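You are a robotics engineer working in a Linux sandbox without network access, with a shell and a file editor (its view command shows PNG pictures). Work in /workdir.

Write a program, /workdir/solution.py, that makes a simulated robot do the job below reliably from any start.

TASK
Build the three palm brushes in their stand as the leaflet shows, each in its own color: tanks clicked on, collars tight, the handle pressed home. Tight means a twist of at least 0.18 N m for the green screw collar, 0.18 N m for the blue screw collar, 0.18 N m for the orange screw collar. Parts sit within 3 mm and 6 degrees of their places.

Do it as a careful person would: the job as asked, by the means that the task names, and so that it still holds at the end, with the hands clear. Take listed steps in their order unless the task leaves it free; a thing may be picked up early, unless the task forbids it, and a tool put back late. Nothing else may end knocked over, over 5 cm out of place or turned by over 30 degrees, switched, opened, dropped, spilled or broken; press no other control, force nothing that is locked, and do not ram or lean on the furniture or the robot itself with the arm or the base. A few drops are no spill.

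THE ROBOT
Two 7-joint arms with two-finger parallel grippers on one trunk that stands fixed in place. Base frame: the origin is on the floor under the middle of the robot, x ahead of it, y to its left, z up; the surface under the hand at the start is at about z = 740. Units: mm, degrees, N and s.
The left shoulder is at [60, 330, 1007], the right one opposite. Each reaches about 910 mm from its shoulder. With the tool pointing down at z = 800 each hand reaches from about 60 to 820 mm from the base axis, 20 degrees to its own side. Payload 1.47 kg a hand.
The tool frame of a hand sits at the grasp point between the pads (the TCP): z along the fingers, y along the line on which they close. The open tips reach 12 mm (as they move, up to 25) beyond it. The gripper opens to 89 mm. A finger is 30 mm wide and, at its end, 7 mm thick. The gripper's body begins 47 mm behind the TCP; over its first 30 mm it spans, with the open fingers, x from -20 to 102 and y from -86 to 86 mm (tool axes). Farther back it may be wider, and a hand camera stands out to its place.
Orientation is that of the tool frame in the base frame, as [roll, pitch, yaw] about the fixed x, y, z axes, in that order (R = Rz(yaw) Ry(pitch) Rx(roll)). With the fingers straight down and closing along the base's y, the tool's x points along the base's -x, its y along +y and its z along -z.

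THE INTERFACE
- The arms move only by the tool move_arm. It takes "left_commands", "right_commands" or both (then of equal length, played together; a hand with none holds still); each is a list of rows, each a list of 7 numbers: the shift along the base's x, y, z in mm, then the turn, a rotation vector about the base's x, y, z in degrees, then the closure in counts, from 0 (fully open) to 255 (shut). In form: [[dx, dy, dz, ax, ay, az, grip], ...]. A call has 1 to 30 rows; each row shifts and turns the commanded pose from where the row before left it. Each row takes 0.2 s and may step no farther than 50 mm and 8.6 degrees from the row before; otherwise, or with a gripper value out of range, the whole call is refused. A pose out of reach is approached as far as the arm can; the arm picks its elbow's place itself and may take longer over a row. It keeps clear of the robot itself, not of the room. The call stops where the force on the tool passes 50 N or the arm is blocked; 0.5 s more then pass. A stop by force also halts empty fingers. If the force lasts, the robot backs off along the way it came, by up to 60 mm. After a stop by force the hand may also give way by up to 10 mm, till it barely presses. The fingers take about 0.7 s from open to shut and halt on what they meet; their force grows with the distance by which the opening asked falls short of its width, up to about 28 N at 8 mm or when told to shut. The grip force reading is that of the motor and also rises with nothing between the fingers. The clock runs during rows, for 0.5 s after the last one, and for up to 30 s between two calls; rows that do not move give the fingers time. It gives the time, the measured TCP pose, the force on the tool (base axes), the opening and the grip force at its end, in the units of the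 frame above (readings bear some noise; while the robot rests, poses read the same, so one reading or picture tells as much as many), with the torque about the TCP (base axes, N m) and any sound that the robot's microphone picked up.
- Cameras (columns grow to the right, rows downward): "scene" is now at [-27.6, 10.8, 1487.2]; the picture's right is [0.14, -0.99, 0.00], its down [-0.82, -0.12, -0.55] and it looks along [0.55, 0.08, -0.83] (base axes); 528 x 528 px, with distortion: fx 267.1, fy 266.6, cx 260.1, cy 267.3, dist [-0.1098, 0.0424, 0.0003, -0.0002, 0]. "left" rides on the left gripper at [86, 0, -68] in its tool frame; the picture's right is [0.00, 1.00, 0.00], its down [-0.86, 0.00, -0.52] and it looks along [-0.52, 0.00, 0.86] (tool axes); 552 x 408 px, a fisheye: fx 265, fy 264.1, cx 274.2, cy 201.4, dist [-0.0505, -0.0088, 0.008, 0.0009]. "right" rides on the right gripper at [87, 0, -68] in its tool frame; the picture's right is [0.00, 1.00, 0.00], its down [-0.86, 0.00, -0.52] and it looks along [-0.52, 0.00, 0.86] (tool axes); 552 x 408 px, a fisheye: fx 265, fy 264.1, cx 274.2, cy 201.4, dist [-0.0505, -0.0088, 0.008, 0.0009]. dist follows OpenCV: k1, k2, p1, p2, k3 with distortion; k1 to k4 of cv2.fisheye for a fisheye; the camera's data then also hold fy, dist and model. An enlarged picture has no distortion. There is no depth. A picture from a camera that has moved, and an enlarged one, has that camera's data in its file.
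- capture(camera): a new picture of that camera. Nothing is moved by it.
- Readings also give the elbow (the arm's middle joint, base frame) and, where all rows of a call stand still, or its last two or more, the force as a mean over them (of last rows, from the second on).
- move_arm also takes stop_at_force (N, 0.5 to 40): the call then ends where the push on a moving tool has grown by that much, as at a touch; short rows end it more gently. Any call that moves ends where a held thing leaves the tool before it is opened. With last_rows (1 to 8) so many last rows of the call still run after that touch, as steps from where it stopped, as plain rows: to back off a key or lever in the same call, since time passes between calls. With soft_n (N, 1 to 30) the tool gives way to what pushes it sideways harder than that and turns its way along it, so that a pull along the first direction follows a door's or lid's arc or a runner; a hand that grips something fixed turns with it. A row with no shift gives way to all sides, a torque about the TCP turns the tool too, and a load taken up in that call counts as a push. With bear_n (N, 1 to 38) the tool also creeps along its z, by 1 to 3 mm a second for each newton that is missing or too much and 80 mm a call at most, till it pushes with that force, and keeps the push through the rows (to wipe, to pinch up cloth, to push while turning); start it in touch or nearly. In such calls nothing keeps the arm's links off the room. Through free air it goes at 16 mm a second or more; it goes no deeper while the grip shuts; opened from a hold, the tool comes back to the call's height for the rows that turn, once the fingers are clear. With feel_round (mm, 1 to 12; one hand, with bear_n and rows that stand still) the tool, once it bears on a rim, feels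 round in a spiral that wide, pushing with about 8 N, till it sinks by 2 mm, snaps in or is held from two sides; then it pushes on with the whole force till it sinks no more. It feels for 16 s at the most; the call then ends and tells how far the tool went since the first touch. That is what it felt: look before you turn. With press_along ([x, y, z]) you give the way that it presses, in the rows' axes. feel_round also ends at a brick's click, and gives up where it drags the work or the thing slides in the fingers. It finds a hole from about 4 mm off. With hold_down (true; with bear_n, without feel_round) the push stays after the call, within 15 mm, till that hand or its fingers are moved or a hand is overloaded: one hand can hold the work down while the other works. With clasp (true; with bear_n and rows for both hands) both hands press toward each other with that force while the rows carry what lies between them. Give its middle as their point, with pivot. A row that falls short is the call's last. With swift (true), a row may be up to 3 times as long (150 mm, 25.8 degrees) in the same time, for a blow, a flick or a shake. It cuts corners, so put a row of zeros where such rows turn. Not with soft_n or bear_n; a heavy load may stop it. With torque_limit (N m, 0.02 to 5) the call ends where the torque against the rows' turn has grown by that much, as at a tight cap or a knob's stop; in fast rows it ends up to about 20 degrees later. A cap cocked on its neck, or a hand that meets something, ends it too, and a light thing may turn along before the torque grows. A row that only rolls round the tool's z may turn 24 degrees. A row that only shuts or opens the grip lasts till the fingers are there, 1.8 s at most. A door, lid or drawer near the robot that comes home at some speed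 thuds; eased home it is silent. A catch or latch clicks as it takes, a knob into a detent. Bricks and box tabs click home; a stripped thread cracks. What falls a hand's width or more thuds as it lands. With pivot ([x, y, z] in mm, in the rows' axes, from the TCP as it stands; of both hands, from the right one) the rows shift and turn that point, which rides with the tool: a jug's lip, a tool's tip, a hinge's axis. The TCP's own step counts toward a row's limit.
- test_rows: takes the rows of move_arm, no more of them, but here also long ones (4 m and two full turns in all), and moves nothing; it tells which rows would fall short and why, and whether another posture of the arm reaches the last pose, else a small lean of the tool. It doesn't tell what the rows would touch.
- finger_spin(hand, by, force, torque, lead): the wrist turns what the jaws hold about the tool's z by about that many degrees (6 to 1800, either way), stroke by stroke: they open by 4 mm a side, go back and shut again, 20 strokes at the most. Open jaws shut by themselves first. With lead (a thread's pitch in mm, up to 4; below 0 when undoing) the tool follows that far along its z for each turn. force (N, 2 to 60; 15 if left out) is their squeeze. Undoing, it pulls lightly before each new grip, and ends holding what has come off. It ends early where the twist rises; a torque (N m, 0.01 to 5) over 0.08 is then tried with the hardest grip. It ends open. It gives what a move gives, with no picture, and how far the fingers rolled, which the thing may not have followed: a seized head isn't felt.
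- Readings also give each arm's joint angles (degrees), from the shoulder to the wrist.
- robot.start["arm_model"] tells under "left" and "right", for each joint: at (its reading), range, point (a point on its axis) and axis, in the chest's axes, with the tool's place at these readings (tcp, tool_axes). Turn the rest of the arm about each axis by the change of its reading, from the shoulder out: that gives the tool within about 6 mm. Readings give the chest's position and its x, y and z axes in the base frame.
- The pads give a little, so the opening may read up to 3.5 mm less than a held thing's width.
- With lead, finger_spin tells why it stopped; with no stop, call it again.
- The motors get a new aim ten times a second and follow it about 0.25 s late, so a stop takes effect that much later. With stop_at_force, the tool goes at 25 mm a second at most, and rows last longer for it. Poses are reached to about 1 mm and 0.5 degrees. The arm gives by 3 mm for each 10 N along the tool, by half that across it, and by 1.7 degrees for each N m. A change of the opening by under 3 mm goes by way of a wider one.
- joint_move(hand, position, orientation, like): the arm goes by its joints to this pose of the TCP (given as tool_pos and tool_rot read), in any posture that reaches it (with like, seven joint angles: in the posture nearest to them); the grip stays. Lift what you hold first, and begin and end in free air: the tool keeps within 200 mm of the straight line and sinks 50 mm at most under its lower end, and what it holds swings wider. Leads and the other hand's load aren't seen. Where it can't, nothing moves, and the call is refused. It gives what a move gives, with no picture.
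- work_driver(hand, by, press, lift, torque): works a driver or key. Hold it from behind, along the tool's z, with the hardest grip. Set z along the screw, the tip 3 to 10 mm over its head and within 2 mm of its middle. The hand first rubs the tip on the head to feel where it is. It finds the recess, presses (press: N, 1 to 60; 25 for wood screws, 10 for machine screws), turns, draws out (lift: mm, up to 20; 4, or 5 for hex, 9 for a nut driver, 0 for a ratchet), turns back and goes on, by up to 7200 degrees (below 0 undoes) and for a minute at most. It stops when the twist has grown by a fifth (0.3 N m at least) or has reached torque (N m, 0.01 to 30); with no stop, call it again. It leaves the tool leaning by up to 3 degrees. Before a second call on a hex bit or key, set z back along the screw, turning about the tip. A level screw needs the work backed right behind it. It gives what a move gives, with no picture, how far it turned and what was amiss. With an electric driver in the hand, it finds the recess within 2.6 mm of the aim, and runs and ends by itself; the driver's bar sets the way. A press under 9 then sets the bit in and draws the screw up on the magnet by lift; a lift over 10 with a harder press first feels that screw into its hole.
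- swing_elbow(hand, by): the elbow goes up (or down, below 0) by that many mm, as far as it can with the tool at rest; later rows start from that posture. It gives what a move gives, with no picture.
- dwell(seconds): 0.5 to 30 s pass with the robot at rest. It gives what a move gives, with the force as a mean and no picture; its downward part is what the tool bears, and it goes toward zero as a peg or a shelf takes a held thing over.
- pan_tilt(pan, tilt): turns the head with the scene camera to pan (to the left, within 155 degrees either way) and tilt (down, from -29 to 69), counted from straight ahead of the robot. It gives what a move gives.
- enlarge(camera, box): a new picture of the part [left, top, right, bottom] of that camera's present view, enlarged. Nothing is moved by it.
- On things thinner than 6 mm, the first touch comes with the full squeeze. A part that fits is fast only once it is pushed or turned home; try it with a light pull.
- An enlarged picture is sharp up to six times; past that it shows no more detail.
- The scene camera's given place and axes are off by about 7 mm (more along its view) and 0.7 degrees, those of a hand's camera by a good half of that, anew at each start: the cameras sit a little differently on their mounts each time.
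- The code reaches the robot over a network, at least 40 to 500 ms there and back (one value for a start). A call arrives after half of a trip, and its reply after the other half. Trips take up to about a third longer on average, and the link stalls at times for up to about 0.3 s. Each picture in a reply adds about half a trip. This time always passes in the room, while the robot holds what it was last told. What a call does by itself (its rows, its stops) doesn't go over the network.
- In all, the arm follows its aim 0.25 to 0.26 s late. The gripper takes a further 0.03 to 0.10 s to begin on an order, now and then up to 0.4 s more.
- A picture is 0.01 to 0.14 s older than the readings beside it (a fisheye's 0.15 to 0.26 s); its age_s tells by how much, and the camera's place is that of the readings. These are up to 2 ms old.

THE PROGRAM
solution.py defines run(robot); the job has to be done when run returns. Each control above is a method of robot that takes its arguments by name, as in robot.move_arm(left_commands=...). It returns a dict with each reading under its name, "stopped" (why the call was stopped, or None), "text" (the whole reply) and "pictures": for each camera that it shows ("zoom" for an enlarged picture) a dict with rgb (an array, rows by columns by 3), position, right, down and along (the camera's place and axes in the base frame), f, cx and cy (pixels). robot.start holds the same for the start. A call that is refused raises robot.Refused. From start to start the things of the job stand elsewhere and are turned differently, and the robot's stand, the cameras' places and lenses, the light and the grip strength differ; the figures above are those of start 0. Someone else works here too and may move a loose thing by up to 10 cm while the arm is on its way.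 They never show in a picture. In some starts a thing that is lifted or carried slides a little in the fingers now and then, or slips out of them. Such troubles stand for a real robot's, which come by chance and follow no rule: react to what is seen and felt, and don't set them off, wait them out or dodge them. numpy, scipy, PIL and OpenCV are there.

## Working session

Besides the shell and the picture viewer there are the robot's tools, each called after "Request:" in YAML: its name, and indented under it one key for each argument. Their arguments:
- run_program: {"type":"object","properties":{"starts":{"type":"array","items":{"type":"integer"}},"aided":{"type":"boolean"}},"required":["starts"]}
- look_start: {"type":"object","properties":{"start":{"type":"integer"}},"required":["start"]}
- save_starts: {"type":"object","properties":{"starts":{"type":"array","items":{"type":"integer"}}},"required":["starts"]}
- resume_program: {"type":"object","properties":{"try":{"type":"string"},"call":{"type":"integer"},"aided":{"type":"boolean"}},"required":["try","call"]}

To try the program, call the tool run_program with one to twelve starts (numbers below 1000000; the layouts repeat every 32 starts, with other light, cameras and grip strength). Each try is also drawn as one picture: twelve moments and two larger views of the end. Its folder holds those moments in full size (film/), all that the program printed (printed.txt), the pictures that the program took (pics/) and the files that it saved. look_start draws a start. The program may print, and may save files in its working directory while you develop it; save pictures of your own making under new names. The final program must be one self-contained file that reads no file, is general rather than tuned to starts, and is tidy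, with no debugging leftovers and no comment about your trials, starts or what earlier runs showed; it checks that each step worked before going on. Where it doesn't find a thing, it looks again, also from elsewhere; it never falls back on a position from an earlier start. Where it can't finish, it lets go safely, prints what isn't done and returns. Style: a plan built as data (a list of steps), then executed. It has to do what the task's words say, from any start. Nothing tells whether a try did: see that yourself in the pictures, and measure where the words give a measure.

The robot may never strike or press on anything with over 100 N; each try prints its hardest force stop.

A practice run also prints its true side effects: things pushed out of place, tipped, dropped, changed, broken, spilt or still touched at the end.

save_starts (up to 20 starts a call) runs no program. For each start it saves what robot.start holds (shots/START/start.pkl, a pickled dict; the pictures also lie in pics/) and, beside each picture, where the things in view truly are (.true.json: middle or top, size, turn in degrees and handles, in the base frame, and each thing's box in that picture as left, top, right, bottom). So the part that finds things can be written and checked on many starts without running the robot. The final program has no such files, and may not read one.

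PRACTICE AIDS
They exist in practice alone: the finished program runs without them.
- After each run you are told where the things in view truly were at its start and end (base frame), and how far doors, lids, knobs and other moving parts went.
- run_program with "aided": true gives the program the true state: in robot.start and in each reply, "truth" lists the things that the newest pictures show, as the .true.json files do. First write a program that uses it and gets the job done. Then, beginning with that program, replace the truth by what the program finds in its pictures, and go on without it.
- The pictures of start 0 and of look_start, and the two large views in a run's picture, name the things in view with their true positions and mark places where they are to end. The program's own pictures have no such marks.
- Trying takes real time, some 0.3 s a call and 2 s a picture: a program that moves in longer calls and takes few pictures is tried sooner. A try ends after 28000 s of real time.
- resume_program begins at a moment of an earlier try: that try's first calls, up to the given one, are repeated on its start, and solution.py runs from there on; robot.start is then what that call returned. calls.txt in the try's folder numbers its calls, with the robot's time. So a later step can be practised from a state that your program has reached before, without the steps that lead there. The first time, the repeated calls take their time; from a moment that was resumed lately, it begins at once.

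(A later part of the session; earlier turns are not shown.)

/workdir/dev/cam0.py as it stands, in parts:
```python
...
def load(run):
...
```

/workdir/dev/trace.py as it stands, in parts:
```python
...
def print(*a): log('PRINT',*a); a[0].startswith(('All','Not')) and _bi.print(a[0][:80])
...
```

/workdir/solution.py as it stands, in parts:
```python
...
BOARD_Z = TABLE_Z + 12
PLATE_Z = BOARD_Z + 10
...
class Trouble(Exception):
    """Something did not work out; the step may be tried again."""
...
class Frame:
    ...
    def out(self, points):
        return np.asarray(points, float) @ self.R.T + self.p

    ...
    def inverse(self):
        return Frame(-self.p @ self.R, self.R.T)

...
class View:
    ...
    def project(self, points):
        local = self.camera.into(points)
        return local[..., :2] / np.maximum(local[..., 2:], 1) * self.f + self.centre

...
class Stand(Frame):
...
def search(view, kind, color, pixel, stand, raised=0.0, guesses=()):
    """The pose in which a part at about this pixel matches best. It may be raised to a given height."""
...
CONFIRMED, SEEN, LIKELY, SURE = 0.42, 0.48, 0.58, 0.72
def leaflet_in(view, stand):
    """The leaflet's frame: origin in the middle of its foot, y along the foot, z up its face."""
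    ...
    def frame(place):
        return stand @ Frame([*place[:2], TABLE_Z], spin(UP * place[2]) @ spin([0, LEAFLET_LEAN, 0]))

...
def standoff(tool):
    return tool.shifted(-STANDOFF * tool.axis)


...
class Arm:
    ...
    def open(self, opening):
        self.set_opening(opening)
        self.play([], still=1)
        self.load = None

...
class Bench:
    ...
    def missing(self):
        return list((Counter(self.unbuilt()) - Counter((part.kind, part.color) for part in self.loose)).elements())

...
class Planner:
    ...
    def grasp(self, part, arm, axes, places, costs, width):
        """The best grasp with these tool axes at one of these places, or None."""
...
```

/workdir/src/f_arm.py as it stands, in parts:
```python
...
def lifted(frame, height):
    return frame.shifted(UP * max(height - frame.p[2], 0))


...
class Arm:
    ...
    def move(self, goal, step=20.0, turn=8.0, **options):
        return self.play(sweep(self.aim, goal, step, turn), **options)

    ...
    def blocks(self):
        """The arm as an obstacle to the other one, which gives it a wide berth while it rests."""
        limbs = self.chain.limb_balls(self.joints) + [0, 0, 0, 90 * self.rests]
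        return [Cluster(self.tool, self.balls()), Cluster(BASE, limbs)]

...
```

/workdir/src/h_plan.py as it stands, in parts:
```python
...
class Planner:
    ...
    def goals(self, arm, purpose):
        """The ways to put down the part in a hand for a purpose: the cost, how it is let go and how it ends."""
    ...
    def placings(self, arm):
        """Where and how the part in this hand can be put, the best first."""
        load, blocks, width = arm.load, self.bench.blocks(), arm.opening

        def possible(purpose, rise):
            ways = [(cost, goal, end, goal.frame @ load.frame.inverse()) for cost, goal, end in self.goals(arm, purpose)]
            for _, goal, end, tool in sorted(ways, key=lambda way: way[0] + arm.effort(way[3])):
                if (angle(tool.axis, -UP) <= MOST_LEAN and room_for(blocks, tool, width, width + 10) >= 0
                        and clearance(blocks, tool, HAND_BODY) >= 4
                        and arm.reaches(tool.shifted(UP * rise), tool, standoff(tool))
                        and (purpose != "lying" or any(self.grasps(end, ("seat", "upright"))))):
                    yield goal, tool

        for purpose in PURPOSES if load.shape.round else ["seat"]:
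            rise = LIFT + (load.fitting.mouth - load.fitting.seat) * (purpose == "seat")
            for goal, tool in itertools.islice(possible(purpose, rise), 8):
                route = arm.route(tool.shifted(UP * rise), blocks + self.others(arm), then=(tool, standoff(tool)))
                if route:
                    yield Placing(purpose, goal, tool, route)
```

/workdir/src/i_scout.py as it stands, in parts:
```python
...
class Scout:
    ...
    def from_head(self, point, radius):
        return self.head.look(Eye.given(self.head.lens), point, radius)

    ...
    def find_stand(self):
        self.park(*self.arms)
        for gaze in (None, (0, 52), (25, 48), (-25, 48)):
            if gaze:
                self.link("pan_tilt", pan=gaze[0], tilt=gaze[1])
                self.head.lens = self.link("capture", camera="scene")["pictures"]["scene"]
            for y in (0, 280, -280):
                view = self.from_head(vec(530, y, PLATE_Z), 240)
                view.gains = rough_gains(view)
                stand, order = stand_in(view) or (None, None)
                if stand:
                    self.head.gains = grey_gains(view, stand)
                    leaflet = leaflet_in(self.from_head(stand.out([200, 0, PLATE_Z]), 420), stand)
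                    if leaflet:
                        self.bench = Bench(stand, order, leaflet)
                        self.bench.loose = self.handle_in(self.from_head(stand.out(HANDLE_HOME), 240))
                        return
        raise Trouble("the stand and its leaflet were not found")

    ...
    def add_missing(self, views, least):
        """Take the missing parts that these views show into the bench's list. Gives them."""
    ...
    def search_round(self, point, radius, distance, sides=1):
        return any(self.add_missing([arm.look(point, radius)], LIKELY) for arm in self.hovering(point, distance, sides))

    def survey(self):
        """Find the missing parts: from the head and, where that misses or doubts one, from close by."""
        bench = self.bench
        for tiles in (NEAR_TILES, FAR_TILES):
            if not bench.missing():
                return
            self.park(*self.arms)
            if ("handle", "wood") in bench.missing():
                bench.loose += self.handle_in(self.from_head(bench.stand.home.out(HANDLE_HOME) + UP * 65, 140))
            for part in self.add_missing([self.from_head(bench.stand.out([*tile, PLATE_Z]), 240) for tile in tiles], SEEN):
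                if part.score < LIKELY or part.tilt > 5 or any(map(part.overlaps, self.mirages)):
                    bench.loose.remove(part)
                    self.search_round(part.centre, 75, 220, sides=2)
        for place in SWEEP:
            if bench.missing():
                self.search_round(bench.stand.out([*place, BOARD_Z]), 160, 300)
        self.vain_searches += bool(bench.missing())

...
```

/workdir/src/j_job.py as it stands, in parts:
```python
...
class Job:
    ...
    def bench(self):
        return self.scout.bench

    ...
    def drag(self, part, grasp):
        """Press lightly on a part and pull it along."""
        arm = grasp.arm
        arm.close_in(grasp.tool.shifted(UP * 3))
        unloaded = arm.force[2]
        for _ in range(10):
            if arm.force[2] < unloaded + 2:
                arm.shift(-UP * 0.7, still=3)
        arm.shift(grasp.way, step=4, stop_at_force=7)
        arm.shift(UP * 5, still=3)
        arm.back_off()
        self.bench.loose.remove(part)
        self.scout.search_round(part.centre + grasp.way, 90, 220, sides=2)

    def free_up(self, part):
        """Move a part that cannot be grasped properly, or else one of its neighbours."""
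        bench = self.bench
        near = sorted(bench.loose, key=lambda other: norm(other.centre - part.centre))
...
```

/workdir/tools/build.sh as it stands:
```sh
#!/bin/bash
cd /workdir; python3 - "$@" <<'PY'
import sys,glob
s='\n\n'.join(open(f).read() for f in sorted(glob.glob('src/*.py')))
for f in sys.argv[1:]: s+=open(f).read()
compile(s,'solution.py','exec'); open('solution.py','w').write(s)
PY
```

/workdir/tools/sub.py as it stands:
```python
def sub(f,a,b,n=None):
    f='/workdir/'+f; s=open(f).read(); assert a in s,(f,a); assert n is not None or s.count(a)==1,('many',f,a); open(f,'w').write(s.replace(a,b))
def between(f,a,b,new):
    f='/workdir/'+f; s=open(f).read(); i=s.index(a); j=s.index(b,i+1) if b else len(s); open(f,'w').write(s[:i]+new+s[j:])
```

```bash
cd /workdir && cp -r src tmp/src_bak4 && python3 - <<'EOF'
exec(open('tools/sub.py').read())
sub('src/j_job.py','''        self.scout.search_round(part.centre + grasp.way, 90, 220, sides=2)
''','''        self.scout.search_round(part.centre + grasp.way, 90, 220, sides=2)
        if any(map(part.matches, self.bench.loose)):
            arm.barred.append(standoff(grasp.tool))
            raise Trouble(f"the {part} did not follow the fingers")
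''')
sub('src/i_scout.py','''            if bench.missing():
                self.search_round(bench.stand.out([*place, BOARD_Z]), 160, 300)''','''            if bench.missing() and self.vain_searches < 3:
                self.search_round(bench.stand.out([*place, BOARD_Z]), 160, 300)''')
EOF
awk 'length>120 {print FILENAME":"FNR": "$0}' src/*.py; tools/build.sh; python3 -m pyflakes solution.py 2>&1 | head; python3 - <<'EOF'
import ast,re,collections
s=open('/workdir/solution.py').read(); t=ast.parse(s)
names=[]
for n in ast.walk(t):
    if isinstance(n,(ast.FunctionDef,ast.ClassDef)): names.append(n.name)
    if isinstance(n,ast.Name) and isinstance(n.ctx,ast.Store) and n.id.isupper(): names.append(n.id)
    if isinstance(n,ast.Attribute) and isinstance(n.ctx,ast.Store): names.append(n.attr)
for n in sorted(set(names)):
    if len(re.findall(r'\b'+n+r'\b',s))<=names.count(n): print('unused?',n)
EOF
```

```text
src/f_arm.py:423:         if any(self.move(frame, step=10, stop_at_force=4) for frame in (lifted(self.aim, height), lifted(goal, height), goal)):
src/h_plan.py:201:             ways = [(cost, goal, end, goal.frame @ load.frame.inverse()) for cost, goal, end in self.goals(arm, purpose)]
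src/i_scout.py:109:         bench.leaflet = leaflet_in(self.from_head(bench.stand.out([200, 0, PLATE_Z]), 420), bench.stand) or bench.leaflet
src/i_scout.py:141:             for part in self.add_missing([self.from_head(bench.stand.out([*tile, PLATE_Z]), 240) for tile in tiles], SEEN):
src/i_scout.py:158:                 found = [search(view, part.kind, part.color, view.project(part.centre), bench.stand, raised, [part.frame])]
python3.13: No module named pyflakes
unused? __call__
unused? __matmul__
unused? __str__
unused? run
```

```bash
cd /workdir && python3 - <<'EOF'
exec(open('tools/sub.py').read())
sub('src/f_arm.py','''        if any(self.move(frame, step=10, stop_at_force=4) for frame in (lifted(self.aim, height), lifted(goal, height), goal)):
''','''        corners = lifted(self.aim, height), lifted(goal, height), goal
        if any(self.move(corner, step=10, stop_at_force=4) for corner in corners):
''')
sub('src/h_plan.py','''            ways = [(cost, goal, end, goal.frame @ load.frame.inverse()) for cost, goal, end in self.goals(arm, purpose)]
''','''            ways = [(cost, goal, end, goal.frame @ grip) for cost, goal, end in self.goals(arm, purpose)]
''')
sub('src/h_plan.py','''        load, blocks, width = arm.load, self.bench.blocks(), arm.opening
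''','''        load, grip, blocks, width = arm.load, arm.load.frame.inverse(), self.bench.blocks(), arm.opening
''')
sub('src/i_scout.py','''                    leaflet = leaflet_in(self.from_head(stand.out([200, 0, PLATE_Z]), 420), stand)
''','''                    leaflet = self.leaflet_behind(stand)
''')
sub('src/i_scout.py','''        bench.leaflet = leaflet_in(self.from_head(bench.stand.out([200, 0, PLATE_Z]), 420), bench.stand) or bench.leaflet
''','''        bench.leaflet = self.leaflet_behind(bench.stand) or bench.leaflet

    def leaflet_behind(self, stand):
        return leaflet_in(self.from_head(stand.out([200, 0, PLATE_Z]), 420), stand)
''')
sub('src/i_scout.py','''            for part in self.add_missing([self.from_head(bench.stand.out([*tile, PLATE_Z]), 240) for tile in tiles], SEEN):
''','''            views = [self.from_head(bench.stand.out([*tile, PLATE_Z]), 240) for tile in tiles]
            for part in self.add_missing(views, SEEN):
''')
sub('src/i_scout.py','''                found = [search(view, part.kind, part.color, view.project(part.centre), bench.stand, raised, [part.frame])]
''','''                pixel = view.project(part.centre)
                found = [search(view, part.kind, part.color, pixel, bench.stand, raised, [part.frame])]
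''')
EOF
tools/build.sh; awk 'length>120' solution.py | wc -l; wc -l solution.py; timeout 300 python3 -u dev/mock.py 42 | tail -3
```

```text
0
2515 solution.py
All three brushes are built and the handle is home.
42 [458.   15.8   0. ] clock 785 picks 22 jm 7 cpu 57
```

Request:
run_program:
  starts: [34,47]

```text
start 34: the program ran to its end; ended at 912 s after 669 calls; force stops 0; side effects: none; picture: runs/027_start34/film.png
truly, at the start (base frame, mm): green brush head middle [687.0, 363.0, 766.0], turned -76.0 degrees; soap valve middle [390.0, 142.0, 763.0], turned -15.0 degrees; soap plunger middle [461.0, 296.0, 772.0], turned 173.0 degrees; green push button middle [481.0, -297.0, 761.0], turned 12.0 degrees; blue brush head middle [449.0, 369.0, 770.0], turned -139.0 degrees; soap valve middle [536.0, -155.0, 763.0], turned -95.0 degrees; soap plunger middle [421.0, -352.0, 772.0], turned -177.0 degrees; blue push button middle [386.0, -51.0, 761.0], turned -11.0 degrees; orange brush head middle [470.0, 221.0, 770.0], turned 49.0 degrees; soap valve middle [385.0, 72.0, 763.0], turned -166.0 degrees; soap plunger middle [562.0, -187.0, 772.0], turned -94.0 degrees; orange push button middle [611.0, -244.0, 761.0], turned 14.0 degrees; green soap tank middle [576.0, 304.0, 776.0], turned -144.0 degrees; green screw collar middle [680.0, 14.0, 759.0], turned 81.0 degrees; blue soap tank middle [569.0, 378.0, 776.0], turned 109.0 degrees; blue screw collar middle [684.0, -185.0, 757.0], turned 161.0 degrees
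truly, at the end (base frame, mm): green brush head middle [560.0, 81.0, 780.0], turned -157.0 degrees; soap valve middle [558.0, -91.0, 793.0], turned -93.0 degrees; soap plunger middle [560.0, 80.0, 826.0], turned 83.0 degrees; green push button middle [560.0, 80.0, 849.0], turned 29.0 degrees; blue brush head middle [559.0, -5.0, 780.0], turned 133.0 degrees; soap valve middle [558.0, -5.0, 793.0], turned -150.0 degrees; blue push button middle [558.0, -5.0, 849.0], turned -54.0 degrees; orange brush head middle [559.0, -91.0, 780.0], turned -43.0 degrees; soap valve middle [560.0, 80.0, 793.0], turned 146.0 degrees; soap plunger middle [558.0, -6.0, 826.0], turned -138.0 degrees; orange push button middle [559.0, -91.0, 849.0], turned -33.0 degrees; green soap tank middle [560.0, 81.0, 816.0], turned 149.0 degrees; green screw collar middle [560.0, 81.0, 838.0], turned -166.0 degrees; blue soap tank middle [559.0, -5.0, 816.0], turned 22.0 degrees; blue screw collar middle [559.0, -5.0, 838.0], turned -58.0 degrees; orange soap tank middle [559.0, -91.0, 816.0], turned -107.0 degrees
All three brushes are built and the handle is home.

start 47: the program ran to its end; ended at 855 s after 639 calls; force stops 0; side effects: none; picture: runs/027_start47/film.png
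truly, at the start (base frame, mm): green brush head middle [425.0, 363.0, 770.0], turned 89.0 degrees; soap valve middle [485.0, 81.0, 763.0], turned 29.0 degrees; soap plunger middle [448.0, -238.0, 772.0], turned -95.0 degrees; green push button middle [403.0, -326.0, 761.0], turned 94.0 degrees; blue brush head middle [567.0, 172.0, 770.0], turned 17.0 degrees; soap valve middle [465.0, 244.0, 763.0], turned 70.0 degrees; soap plunger middle [653.0, -154.0, 772.0], turned -115.0 degrees; blue push button middle [694.0, -30.0, 749.0], turned 87.0 degrees; orange brush head middle [391.0, 184.0, 770.0], turned 154.0 degrees; soap valve middle [501.0, -278.0, 763.0], turned 136.0 degrees; soap plunger middle [348.0, 27.0, 760.0], turned -57.0 degrees; orange push button middle [386.0, -168.0, 761.0], turned 86.0 degrees; green soap tank middle [543.0, 355.0, 776.0], turned -176.0 degrees; green screw collar middle [709.0, -302.0, 748.0], turned -47.0 degrees; blue soap tank middle [585.0, 279.0, 776.0], turned 122.0 degrees; blue screw collar middle [370.0, -261.0, 760.0], turned 91.0 degrees
truly, at the end (base frame, mm): green brush head middle [559.0, 80.0, 780.0], turned 5.0 degrees; soap valve middle [559.0, 80.0, 793.0], turned -27.0 degrees; soap plunger middle [560.0, -92.0, 826.0], turned -138.0 degrees; green push button middle [559.0, 80.0, 849.0], turned 112.0 degrees; blue brush head middle [559.0, -6.0, 780.0], turned -56.0 degrees; soap valve middle [560.0, -6.0, 793.0], turned -9.0 degrees; soap plunger middle [560.0, -6.0, 826.0], turned -164.0 degrees; blue push button middle [560.0, -6.0, 849.0], turned 57.0 degrees; orange brush head middle [560.0, -92.0, 780.0], turned 78.0 degrees; soap valve middle [560.0, -92.0, 793.0], turned 61.0 degrees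; soap plunger middle [560.0, 80.0, 826.0], turned -94.0 degrees; orange push button middle [559.0, -92.0, 849.0], turned 28.0 degrees; green soap tank middle [559.0, 80.0, 816.0], turned 101.0 degrees; green screw collar middle [559.0, 80.0, 838.0], turned 115.0 degrees; blue soap tank middle [559.0, -6.0, 816.0], turned 33.0 degrees; blue screw collar middle [559.0, -6.0, 838.0], turned -141.0 degrees
All three brushes are built and the handle is home.
```

View /workdir/runs/027_start34/film.png

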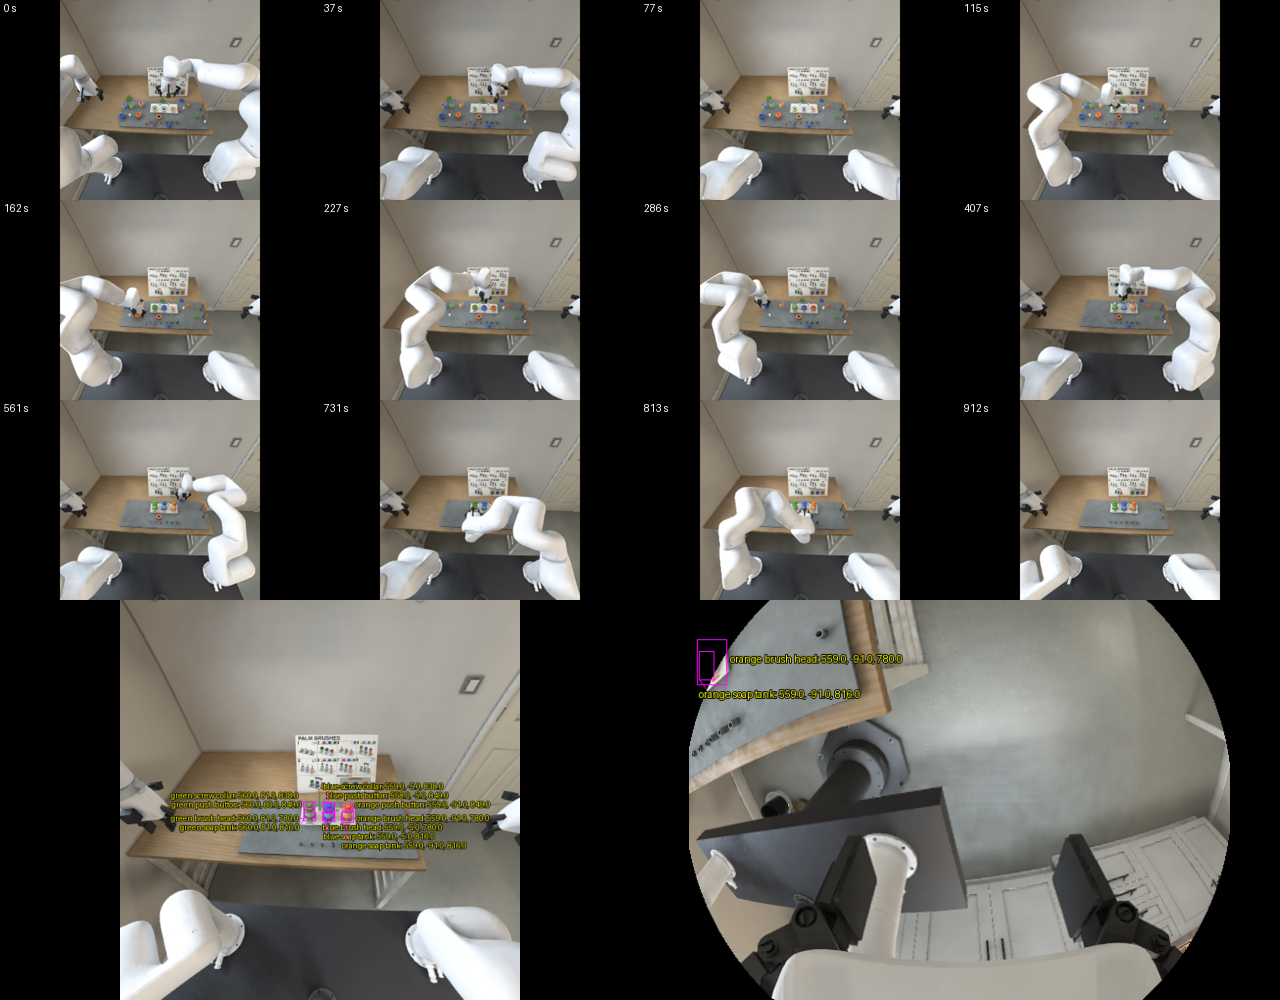

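```bash
cd /workdir; cp solution.py tmp/solution_027.py; cp -r src tmp/src_bak5; ls runs/027_start34 runs/027_start34/film; cat runs/027_start34/printed.txt; tail -5 runs/027_start34/calls.txt | cut -c1-200; cat tools/ev.sh
```

```text
runs/027_start34:
calls.txt
film
film.png
pics
printed.txt
solution.py

runs/027_start34/film:
00_0s.png
01_37s.png
02_77s.png
03_115s.png
04_162s.png
05_227s.png
06_286s.png
07_407s.png
08_561s.png
09_731s.png
10_813s.png
11_912s.png
All three brushes are built and the handle is home.
665 906.3 s test_rows
666 907.7 s move_arm
667 907.8 s enlarge
668 908.2 s test_rows
669 912.1 s move_arm
#!/bin/bash
# events of all runs with a prefix
for d in /workdir/runs/$1*; do echo == $(basename $d); grep -E "PRINT|insert.*False|set_aside|set_down False| drag| ! " $d/out.txt | grep -v -E "heard: snap'\]|it sank and bears|would fall" | sed -E 's/ [0-9]+s\/[0-9]+//' | cut -c1-${3:-150} | head -${2:-12}; done
```

```bash
cd /workdir && cat > tools/endcheck.py <<'EOF'
import sys,glob,pickle,re,numpy as np
np.set_printoptions(precision=1,suppress=True,linewidth=200)
def pk(f):
    with open(f,'rb') as h:
        while True:
            try: yield pickle.load(h)
            except EOFError: return
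for d in sorted(glob.glob('/workdir/runs/'+sys.argv[1]+'*')):
    T={}
    tw=[]
    for c in pk(d+'/calls.pkl'):
        if c['r'].get('truth'):
            for t in c['r']['truth']: T[t['name']]=(c['n'],t)
    st=[s for s in pk(d+'/states.pkl')][-1][1]['bench']; _,p,R=st['stand']
    out=[]
    for i,col in enumerate(st['order']):
        seat=p+R@[0,86*(1-i),0]
        for k in ('brush head','soap tank','push button','screw collar'):
            if f'{col} {k}' in T:
                t=T[f'{col} {k}'][1]; out.append(f"{col[0]}{k.split()[1][0]} {(np.array(t['centre'])-seat)[:2]}" + (f" t{t['tilt']}" if t['tilt']>1 else ''))
    print(d.split('/')[-1],p[:2],' '.join(out))
EOF
python3 tools/endcheck.py 025; grep -h " stand \| cal " runs/025_start33/out.txt runs/025_start6/out.txt runs/025_start41/out.txt
```

```text
025_start11 [458.   -5.3] gh [ 0.9 -0.7] gt [ 0.9 -0.7] gb [ 0.9 -1.7] gc [ 0.9 -0.7] bh [-0.  -0.7] bt [-0.  -0.7] bb [-0.  -1.7] bc [-0.  -0.7] oh [1.  1.3] ob [1.  1.3]
025_start12 [557.8  44.8] gh [0.3 1.2] gt [0.3 1.2] gb [0.3 1.2] gc [0.3 1.2] bh [1.2 0.2] bt [1.2 0.2] bb [ 1.2 -0.8] bc [1.2 0.2] oh [ 1.  -0.8] ob [ 1.  -0.8]
025_start14 [457.9  44.7] gh [0.1 1.3] gt [0.1 1.3] gb [0.1 0.3] gc [0.1 1.3] bh [ 1.1 -0.7] bt [ 1.1 -0.7] bb [ 1.1 -0.7] bc [ 1.1 -0.7] oh [0.2 1.3] ob [0.2 1.3]
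025_start33 [508.1  95.5] gh [1.9 0.5] gt [1.9 0.5] gb [0.9 0.5] gc [1.9 0.5] bh [-0.1  0.5] bt [-0.1  0.5] bb [-0.1  0.5] bc [-0.1  0.5] oh [ 0.9 -0.5] ob [ 0.9 -0.5]
025_start41 [558.3  -5.1] gh [ 0.8 -0.9] gt [ 0.8 -0.9] gb [ 0.8 -0.9] gc [ 0.8 -0.9] bh [1.7 0.1] bt [1.7 0.1] bb [ 1.7 -0.9] bc [1.7 0.1] oh [0.7 0.1] ob [0.7 0.1]
025_start6 [608.1  44.4] gh [ 0.8 -0.4] gt [ 0.8 -0.4] gb [ 0.8 -1.4] gc [ 0.8 -0.4] bh [ 0.9 -0.4] bt [ 0.9 -0.4] bb [ 0.9 -0.4] bc [ 0.9 -0.4] oh [-0.   1.6] ob [-0.   0.6]
#0 0s/0 STEP find the stand cpu 1
#33 38s/41  cal [508.1  95.5  -0. ] 0.1
#61 73s/73  cal [508.1  95.5  -0. ] -0.01
#342 548s/528  stand 0.82 [508.1  96.3 752. ] 0.09 using [508.1  95.5  -0. ] home [508.1  95.5   0. ]
#671 1112s/1406  stand 0.8 [508.2  96.3 752. ] 0.06 using [508.1  95.5  -0. ] home [508.1  95.5   0. ]
#713 1174s/1457  stand 0.78 [508.3  96.6 752. ] 0.09 using [508.3  96.6   0. ] home [508.1  95.5   0. ]
#0 0s/0 STEP find the stand cpu 1
#28 25s/34  cal [607.9  44.4   0. ] -0.03
#56 50s/60  cal [608.1  44.4  -0. ] -0.06
#652 928s/1176  stand 0.8 [608.   44.4 752. ] 0.0 using [608.1  44.4  -0. ] home [608.1  44.4   0. ]
#685 971s/1224  stand 0.6 [608.4  43.5 752. ] 0.11 using [608.4  43.5   0. ] home [608.1  44.4   0. ]
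#0 0s/0 STEP find the stand cpu 1
#33 28s/36  cal [558.2  -5.1  -0. ] 0.01
#61 52s/60  cal [558.3  -5.1  -0. ] 0.03
#608 826s/1087  stand 0.82 [558.3  -5.9 752. ] 0.06 using [558.3  -5.1  -0. ] home [558.3  -5.1   0. ]
#640 864s/1126  stand 0.76 [558.5  -5.6 752. ] 0.11 using [558.3  -5.1  -0. ] home [558.3  -5.1   0. ]
```

```bash
cd /workdir && tools/build.sh dev/hook.py dev/trace.py
```

```text
(no output)
```

Request:
run_program:
  starts: [100,103,105,96,99,101]
  aided: true

```text
start 100: the program ran to its end; ended at 1485 s after 941 calls; force stops 0; side effects: none; picture: runs/028_start100/film.png
truly, at the start (base frame, mm): green brush head middle [416.0, 291.0, 770.0], turned 38.0 degrees; soap valve middle [445.0, -115.0, 763.0], turned 53.0 degrees; soap plunger middle [472.0, -51.0, 772.0], turned -24.0 degrees; green push button middle [683.0, -20.0, 757.0], turned -114.0 degrees; blue brush head middle [666.0, 158.0, 770.0], turned 84.0 degrees; soap valve middle [340.0, 445.0, 751.0], turned 54.0 degrees; soap plunger middle [443.0, -4.0, 772.0], turned -136.0 degrees; blue push button middle [481.0, -185.0, 761.0], turned 122.0 degrees; orange brush head middle [708.0, 354.0, 758.0], turned -107.0 degrees; soap valve middle [603.0, 277.0, 763.0], turned -19.0 degrees; soap plunger middle [355.0, 215.0, 760.0], turned -2.0 degrees; orange push button middle [671.0, -204.0, 761.0], turned 17.0 degrees; green soap tank middle [483.0, 455.0, 776.0], turned 96.0 degrees; green screw collar middle [589.0, -80.0, 760.0], turned -90.0 degrees; blue soap tank middle [415.0, 206.0, 776.0], turned -88.0 degrees; blue screw collar middle [382.0, 47.0, 760.0], turned -70.0 degrees
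truly, at the end (base frame, mm): green brush head middle [559.0, 181.0, 780.0], turned -24.0 degrees; soap valve middle [559.0, 94.0, 793.0], turned 8.0 degrees; soap plunger middle [559.0, 8.0, 826.0], turned -67.0 degrees; green push button middle [559.0, 181.0, 849.0], turned 178.0 degrees; blue brush head middle [560.0, 95.0, 780.0], turned 7.0 degrees; soap valve middle [559.0, 9.0, 793.0], turned -50.0 degrees; soap plunger middle [559.0, 95.0, 826.0], turned 177.0 degrees; blue push button middle [559.0, 95.0, 849.0], turned 59.0 degrees; orange brush head middle [559.0, 9.0, 780.0], turned 167.0 degrees; soap valve middle [560.0, 181.0, 793.0], turned -88.0 degrees; soap plunger middle [559.0, 181.0, 826.0], turned -66.0 degrees; orange push button middle [559.0, 9.0, 849.0], turned -25.0 degrees; green soap tank middle [559.0, 181.0, 816.0], turned 4.0 degrees; green screw collar middle [559.0, 181.0, 838.0], turned 49.0 degrees; blue soap tank middle [560.0, 95.0, 816.0], turned -166.0 degrees; blue screw collar middle [560.0, 95.0, 838.0], turned 21.0 degrees
Not done: put in the handle; press the handle home; check the handle

start 103: the program ran to its end; ended at 983 s after 741 calls; force stops 0; side effects: none; picture: runs/028_start103/film.png
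truly, at the start (base frame, mm): green brush head middle [513.0, 391.0, 767.0], turned 179.0 degrees; soap valve middle [363.0, -64.0, 763.0], turned -179.0 degrees; soap plunger middle [421.0, -322.0, 772.0], turned -20.0 degrees; green push button middle [373.0, -263.0, 761.0], turned 30.0 degrees; blue brush head middle [447.0, 200.0, 770.0], turned -55.0 degrees; soap valve middle [386.0, 13.0, 763.0], turned -17.0 degrees; soap plunger middle [238.0, 58.0, 760.0], turned -159.0 degrees; blue push button middle [251.0, -209.0, 755.0], turned -155.0 degrees; orange brush head middle [344.0, 192.0, 770.0], turned 44.0 degrees; soap valve middle [280.0, -48.0, 763.0], turned -62.0 degrees; soap plunger middle [406.0, -397.0, 760.0], turned 99.0 degrees; orange push button middle [563.0, 18.0, 761.0], turned 6.0 degrees; green soap tank middle [481.0, 298.0, 776.0], turned 28.0 degrees; green screw collar middle [564.0, -105.0, 760.0], turned 3.0 degrees; blue soap tank middle [346.0, 285.0, 776.0], turned -63.0 degrees; blue screw collar middle [525.0, -301.0, 760.0], turned 130.0 degrees
truly, at the end (base frame, mm): green brush head middle [460.0, 81.0, 780.0], turned 53.0 degrees; soap valve middle [459.0, -4.0, 793.0], turned 114.0 degrees; green push button middle [459.0, 80.0, 849.0], turned -22.0 degrees; blue brush head middle [459.0, -4.0, 780.0], turned -152.0 degrees; soap valve middle [460.0, 81.0, 793.0], turned -79.0 degrees; soap plunger middle [459.0, 80.0, 826.0], turned 146.0 degrees; blue push button middle [458.0, -4.0, 849.0], turned 166.0 degrees; orange brush head middle [459.0, -91.0, 780.0], turned -52.0 degrees; soap valve middle [459.0, -91.0, 793.0], turned 176.0 degrees; orange push button middle [459.0, -91.0, 849.0], turned -77.0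 degrees; green soap tank middle [460.0, 81.0, 816.0], turned -83.0 degrees; green screw collar middle [460.0, 81.0, 838.0], turned 108.0 degrees; blue soap tank middle [459.0, -4.0, 816.0], turned -160.0 degrees; blue screw collar middle [459.0, -4.0, 838.0], turned -96.0 degrees; orange soap tank middle [459.0, -91.0, 816.0], turned -166.0 degrees; orange screw collar middle [459.0, -91.0, 838.0], turned -105.0 degrees
All three brushes are built and the handle is home.

start 105: the program ran to its end; ended at 951 s after 729 calls; force stops 0; side effects: none; picture: runs/028_start105/film.png
truly, at the start (base frame, mm): green brush head middle [686.0, 46.0, 767.0], turned 47.0 degrees; soap valve middle [336.0, -38.0, 751.0], turned 104.0 degrees; soap plunger middle [695.0, -200.0, 760.0], turned -100.0 degrees; green push button middle [416.0, -240.0, 761.0], turned 170.0 degrees; blue brush head middle [633.0, 246.0, 770.0], turned 11.0 degrees; soap valve middle [457.0, 9.0, 763.0], turned 178.0 degrees; soap plunger middle [339.0, 87.0, 760.0], turned 126.0 degrees; blue push button middle [346.0, -171.0, 749.0], turned 148.0 degrees; orange brush head middle [348.0, 294.0, 765.0], turned -90.0 degrees; soap valve middle [429.0, 173.0, 763.0], turned 43.0 degrees; soap plunger middle [484.0, -142.0, 772.0], turned 116.0 degrees; orange push button middle [696.0, -56.0, 749.0], turned -93.0 degrees; green soap tank middle [518.0, 316.0, 776.0], turned -59.0 degrees; green screw collar middle [624.0, -366.0, 760.0], turned 86.0 degrees; blue soap tank middle [434.0, 275.0, 776.0], turned 77.0 degrees; blue screw collar middle [382.0, -380.0, 760.0], turned -84.0 degrees
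truly, at the end (base frame, mm): green brush head middle [559.0, 81.0, 780.0], turned -16.0 degrees; soap valve middle [557.0, -92.0, 793.0], turned 46.0 degrees; soap plunger middle [557.0, -92.0, 826.0], turned -156.0 degrees; green push button middle [559.0, 82.0, 849.0], turned 147.0 degrees; blue brush head middle [558.0, -6.0, 780.0], turned -32.0 degrees; soap valve middle [559.0, 81.0, 793.0], turned 125.0 degrees; soap plunger middle [559.0, 82.0, 826.0], turned 84.0 degrees; blue push button middle [557.0, -6.0, 849.0], turned 142.0 degrees; orange brush head middle [557.0, -92.0, 780.0], turned -99.0 degrees; soap valve middle [559.0, -6.0, 793.0], turned 11.0 degrees; soap plunger middle [558.0, -6.0, 826.0], turned 121.0 degrees; orange push button middle [557.0, -92.0, 849.0], turned -149.0 degrees; green soap tank middle [559.0, 81.0, 816.0], turned -142.0 degrees; green screw collar middle [559.0, 81.0, 838.0], turned -22.0 degrees; blue soap tank middle [558.0, -6.0, 816.0], turned 33.0 degrees; blue screw collar middle [558.0, -6.0, 838.0], turned 164.0 degrees
All three brushes are built and the handle is home.

start 96: the program ran to its end; ended at 1015 s after 737 calls; force stops 0; side effects: none; picture: runs/028_start96/film.png
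truly, at the start (base frame, mm): green brush head middle [538.0, 224.0, 770.0], turned 96.0 degrees; soap valve middle [378.0, 51.0, 763.0], turned -29.0 degrees; soap plunger middle [434.0, -307.0, 772.0], turned 177.0 degrees; green push button middle [396.0, -193.0, 761.0], turned 86.0 degrees; blue brush head middle [603.0, 371.0, 770.0], turned 65.0 degrees; soap valve middle [664.0, 25.0, 763.0], turned 57.0 degrees; soap plunger middle [437.0, -243.0, 772.0], turned 21.0 degrees; blue push button middle [567.0, -236.0, 761.0], turned 171.0 degrees; orange brush head middle [428.0, 190.0, 770.0], turned 26.0 degrees; soap valve middle [417.0, -147.0, 763.0], turned -32.0 degrees; soap plunger middle [432.0, 3.0, 772.0], turned -56.0 degrees; orange push button middle [618.0, -347.0, 757.0], turned 52.0 degrees; green soap tank middle [387.0, 423.0, 776.0], turned 48.0 degrees; green screw collar middle [679.0, -128.0, 759.0], turned -55.0 degrees; blue soap tank middle [444.0, 498.0, 764.0], turned 130.0 degrees; blue screw collar middle [520.0, -150.0, 760.0], turned -90.0 degrees
truly, at the end (base frame, mm): green brush head middle [559.0, 131.0, 780.0], turned 15.0 degrees; soap valve middle [559.0, 44.0, 793.0], turned -91.0 degrees; soap plunger middle [559.0, -40.0, 826.0], turned 120.0 degrees; green push button middle [559.0, 131.0, 849.0], turned 38.0 degrees; blue brush head middle [559.0, 44.0, 780.0], turned -24.0 degrees; soap valve middle [560.0, 131.0, 793.0], turned -9.0 degrees; soap plunger middle [559.0, 44.0, 826.0], turned -74.0 degrees; blue push button middle [558.0, 44.0, 849.0], turned 143.0 degrees; orange brush head middle [559.0, -41.0, 780.0], turned -62.0 degrees; soap valve middle [559.0, -40.0, 793.0], turned -91.0 degrees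; soap plunger middle [559.0, 131.0, 826.0], turned -104.0 degrees; orange push button middle [559.0, -41.0, 849.0], turned 74.0 degrees; green soap tank middle [559.0, 131.0, 816.0], turned -45.0 degrees; green screw collar middle [559.0, 131.0, 838.0], turned 86.0 degrees; blue soap tank middle [559.0, 44.0, 816.0], turned 62.0 degrees; blue screw collar middle [559.0, 44.0, 838.0], turned 37.0 degrees
All three brushes are built and the handle is home.

start 99: the program ran to its end; ended at 1245 s after 786 calls; force stops 0; side effects: none; picture: runs/028_start99/film.png
truly, at the start (base frame, mm): green brush head middle [402.0, 260.0, 770.0], turned 13.0 degrees; soap valve middle [350.0, -41.0, 751.0], turned -12.0 degrees; soap plunger middle [619.0, 202.0, 772.0], turned -38.0 degrees; green push button middle [681.0, -148.0, 758.0], turned 61.0 degrees; blue brush head middle [686.0, 170.0, 767.0], turned -94.0 degrees; soap valve middle [387.0, -236.0, 763.0], turned 167.0 degrees; soap plunger middle [489.0, 137.0, 772.0], turned -81.0 degrees; blue push button middle [591.0, -400.0, 756.0], turned 180.0 degrees; orange brush head middle [608.0, 332.0, 770.0], turned -172.0 degrees; soap valve middle [695.0, -49.0, 751.0], turned -44.0 degrees; soap plunger middle [356.0, 86.0, 760.0], turned -151.0 degrees; orange push button middle [401.0, -191.0, 761.0], turned 12.0 degrees; green soap tank middle [429.0, 469.0, 764.0], turned 158.0 degrees; green screw collar middle [577.0, -222.0, 760.0], turned -5.0 degrees; blue soap tank middle [415.0, 117.0, 776.0], turned -154.0 degrees; blue screw collar middle [474.0, -88.0, 760.0], turned -1.0 degrees
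truly, at the end (base frame, mm): green brush head middle [559.0, 80.0, 780.0], turned -62.0 degrees; soap valve middle [560.0, -6.0, 793.0], turned -79.0 degrees; soap plunger middle [560.0, -5.0, 826.0], turned -107.0 degrees; green push button middle [560.0, 80.0, 849.0], turned 23.0 degrees; blue brush head middle [560.0, -5.0, 780.0], turned -178.0 degrees; soap plunger middle [559.0, 80.0, 826.0], turned -145.0 degrees; blue push button middle [559.0, -5.0, 849.0], turned -173.0 degrees; orange brush head middle [560.0, -92.0, 780.0], turned 83.0 degrees; soap valve middle [559.0, 80.0, 793.0], turned -92.0 degrees; soap plunger middle [560.0, -92.0, 826.0], turned 154.0 degrees; orange push button middle [560.0, -92.0, 849.0], turned -47.0 degrees; green soap tank middle [559.0, 80.0, 816.0], turned 98.0 degrees; green screw collar middle [559.0, 80.0, 838.0], turned 136.0 degrees; blue soap tank middle [560.0, -5.0, 816.0], turned 152.0 degrees; blue screw collar middle [560.0, -5.0, 838.0], turned -20.0 degrees; orange soap tank middle [560.0, -92.0, 816.0], turned 175.0 degrees
All three brushes are built and the handle is home.

start 101: the program ran to its end; ended at 961 s after 719 calls; force stops 0; side effects: none; picture: runs/028_start101/film.png
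truly, at the start (base frame, mm): green brush head middle [585.0, 337.0, 770.0], turned 97.0 degrees; soap valve middle [396.0, 183.0, 763.0], turned -85.0 degrees; soap plunger middle [455.0, 192.0, 772.0], turned 22.0 degrees; green push button middle [535.0, -195.0, 761.0], turned 112.0 degrees; blue brush head middle [656.0, 200.0, 770.0], turned 134.0 degrees; soap valve middle [652.0, -55.0, 763.0], turned -142.0 degrees; soap plunger middle [582.0, -258.0, 772.0], turned -171.0 degrees; blue push button middle [347.0, -135.0, 755.0], turned -102.0 degrees; orange brush head middle [517.0, 233.0, 770.0], turned 122.0 degrees; soap valve middle [444.0, 64.0, 763.0], turned -77.0 degrees; soap plunger middle [483.0, -60.0, 772.0], turned 155.0 degrees; orange push button middle [413.0, -329.0, 761.0], turned 44.0 degrees; green soap tank middle [714.0, 53.0, 764.0], turned -92.0 degrees; green screw collar middle [674.0, -215.0, 760.0], turned -71.0 degrees; blue soap tank middle [385.0, 283.0, 776.0], turned -76.0 degrees; blue screw collar middle [642.0, -355.0, 760.0], turned 10.0 degrees
truly, at the end (base frame, mm): green brush head middle [558.0, 81.0, 780.0], turned 4.0 degrees; soap valve middle [559.0, -91.0, 793.0], turned -164.0 degrees; soap plunger middle [558.0, 82.0, 826.0], turned -57.0 degrees; green push button middle [559.0, 81.0, 849.0], turned 81.0 degrees; blue brush head middle [560.0, -5.0, 780.0], turned 62.0 degrees; soap valve middle [560.0, -5.0, 793.0], turned 160.0 degrees; soap plunger middle [559.0, -92.0, 826.0], turned 132.0 degrees; blue push button middle [560.0, -5.0, 849.0], turned 166.0 degrees; orange brush head middle [559.0, -91.0, 780.0], turned 28.0 degrees; soap valve middle [558.0, 81.0, 793.0], turned -141.0 degrees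; soap plunger middle [560.0, -5.0, 826.0], turned 115.0 degrees; orange push button middle [559.0, -92.0, 849.0], turned -4.0 degrees; green soap tank middle [558.0, 81.0, 816.0], turned 67.0 degrees; green screw collar middle [559.0, 81.0, 838.0], turned 52.0 degrees; blue soap tank middle [560.0, -5.0, 816.0], turned -162.0 degrees; blue screw collar middle [560.0, -5.0, 838.0], turned -163.0 degrees
All three brushes are built and the handle is home.
```

```bash
cd /workdir && tools/ev.sh 028 14 170
```

```text
== 028_start100
#614    ! ['heard: thud', 'stopped in row 10 (right hand): the held thing left the tool; the commanded pose is now the measured one']
#614 PRINT carry the wood handle: the right hand did not arrive: stopped in row 10 (right hand): the held thing left the tool; the commanded pose is now the measured one
#614 PRINT put in the handle: the wood handle slipped out
#640 PRINT put in the handle: the wood handle is not where it was
#670 PRINT put in the handle: the wood handle is not where it was
#694 PRINT put in the handle: the wood handle is not where it was
#718 PRINT put in the handle: the wood handle is not where it was
#801 PRINT put in the handle: the wood handle does not go down
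#809  set_aside [ 523.2 -241.5  941.5]
#820 PRINT put in the handle: the wood handle is not where it was
#925 PRINT put in the handle: the wood handle was not found
#941 PRINT Not done: put in the handle; press the handle home; check the handle
== 028_start101
#104  insert  False [ 0.7 -0.   9.2] F [-0.1  0.3 -0.5] lean 0
#313  insert  False [ 0.9 -1.3 17. ] F [ 0.9 -0.5  0.2] lean 1
#468  insert  False [0.8 0.8 5.4] F [ 0.6 -0.6 -0.1] lean 0
#719 PRINT All three brushes are built and the handle is home.
== 028_start103
#411  set_aside [ 295.  -235.7  849.7]
#741 PRINT All three brushes are built and the handle is home.
== 028_start105
#729 PRINT All three brushes are built and the handle is home.
== 028_start96
#182  insert  False [ 1.2 -0.1  5.5] F [-0.3  0.   0.2] lean 0
#482  insert  False [0.9 0.7 7.3] F [ 0.2 -0.5  0.5] lean 0
#511  insert  False [0.5 0.2 6.9] F [ 0.7 -0.3 -0.3] lean 1
#737 PRINT All three brushes are built and the handle is home.
== 028_start99
#191 PRINT put in the valve of the orange brush: the fingers missed the red valve
#546  insert  False [0.6 0.6 5.7] F [ 0.3  0.5 -0.3] lean 1
#786 PRINT All three brushes are built and the handle is home.
```

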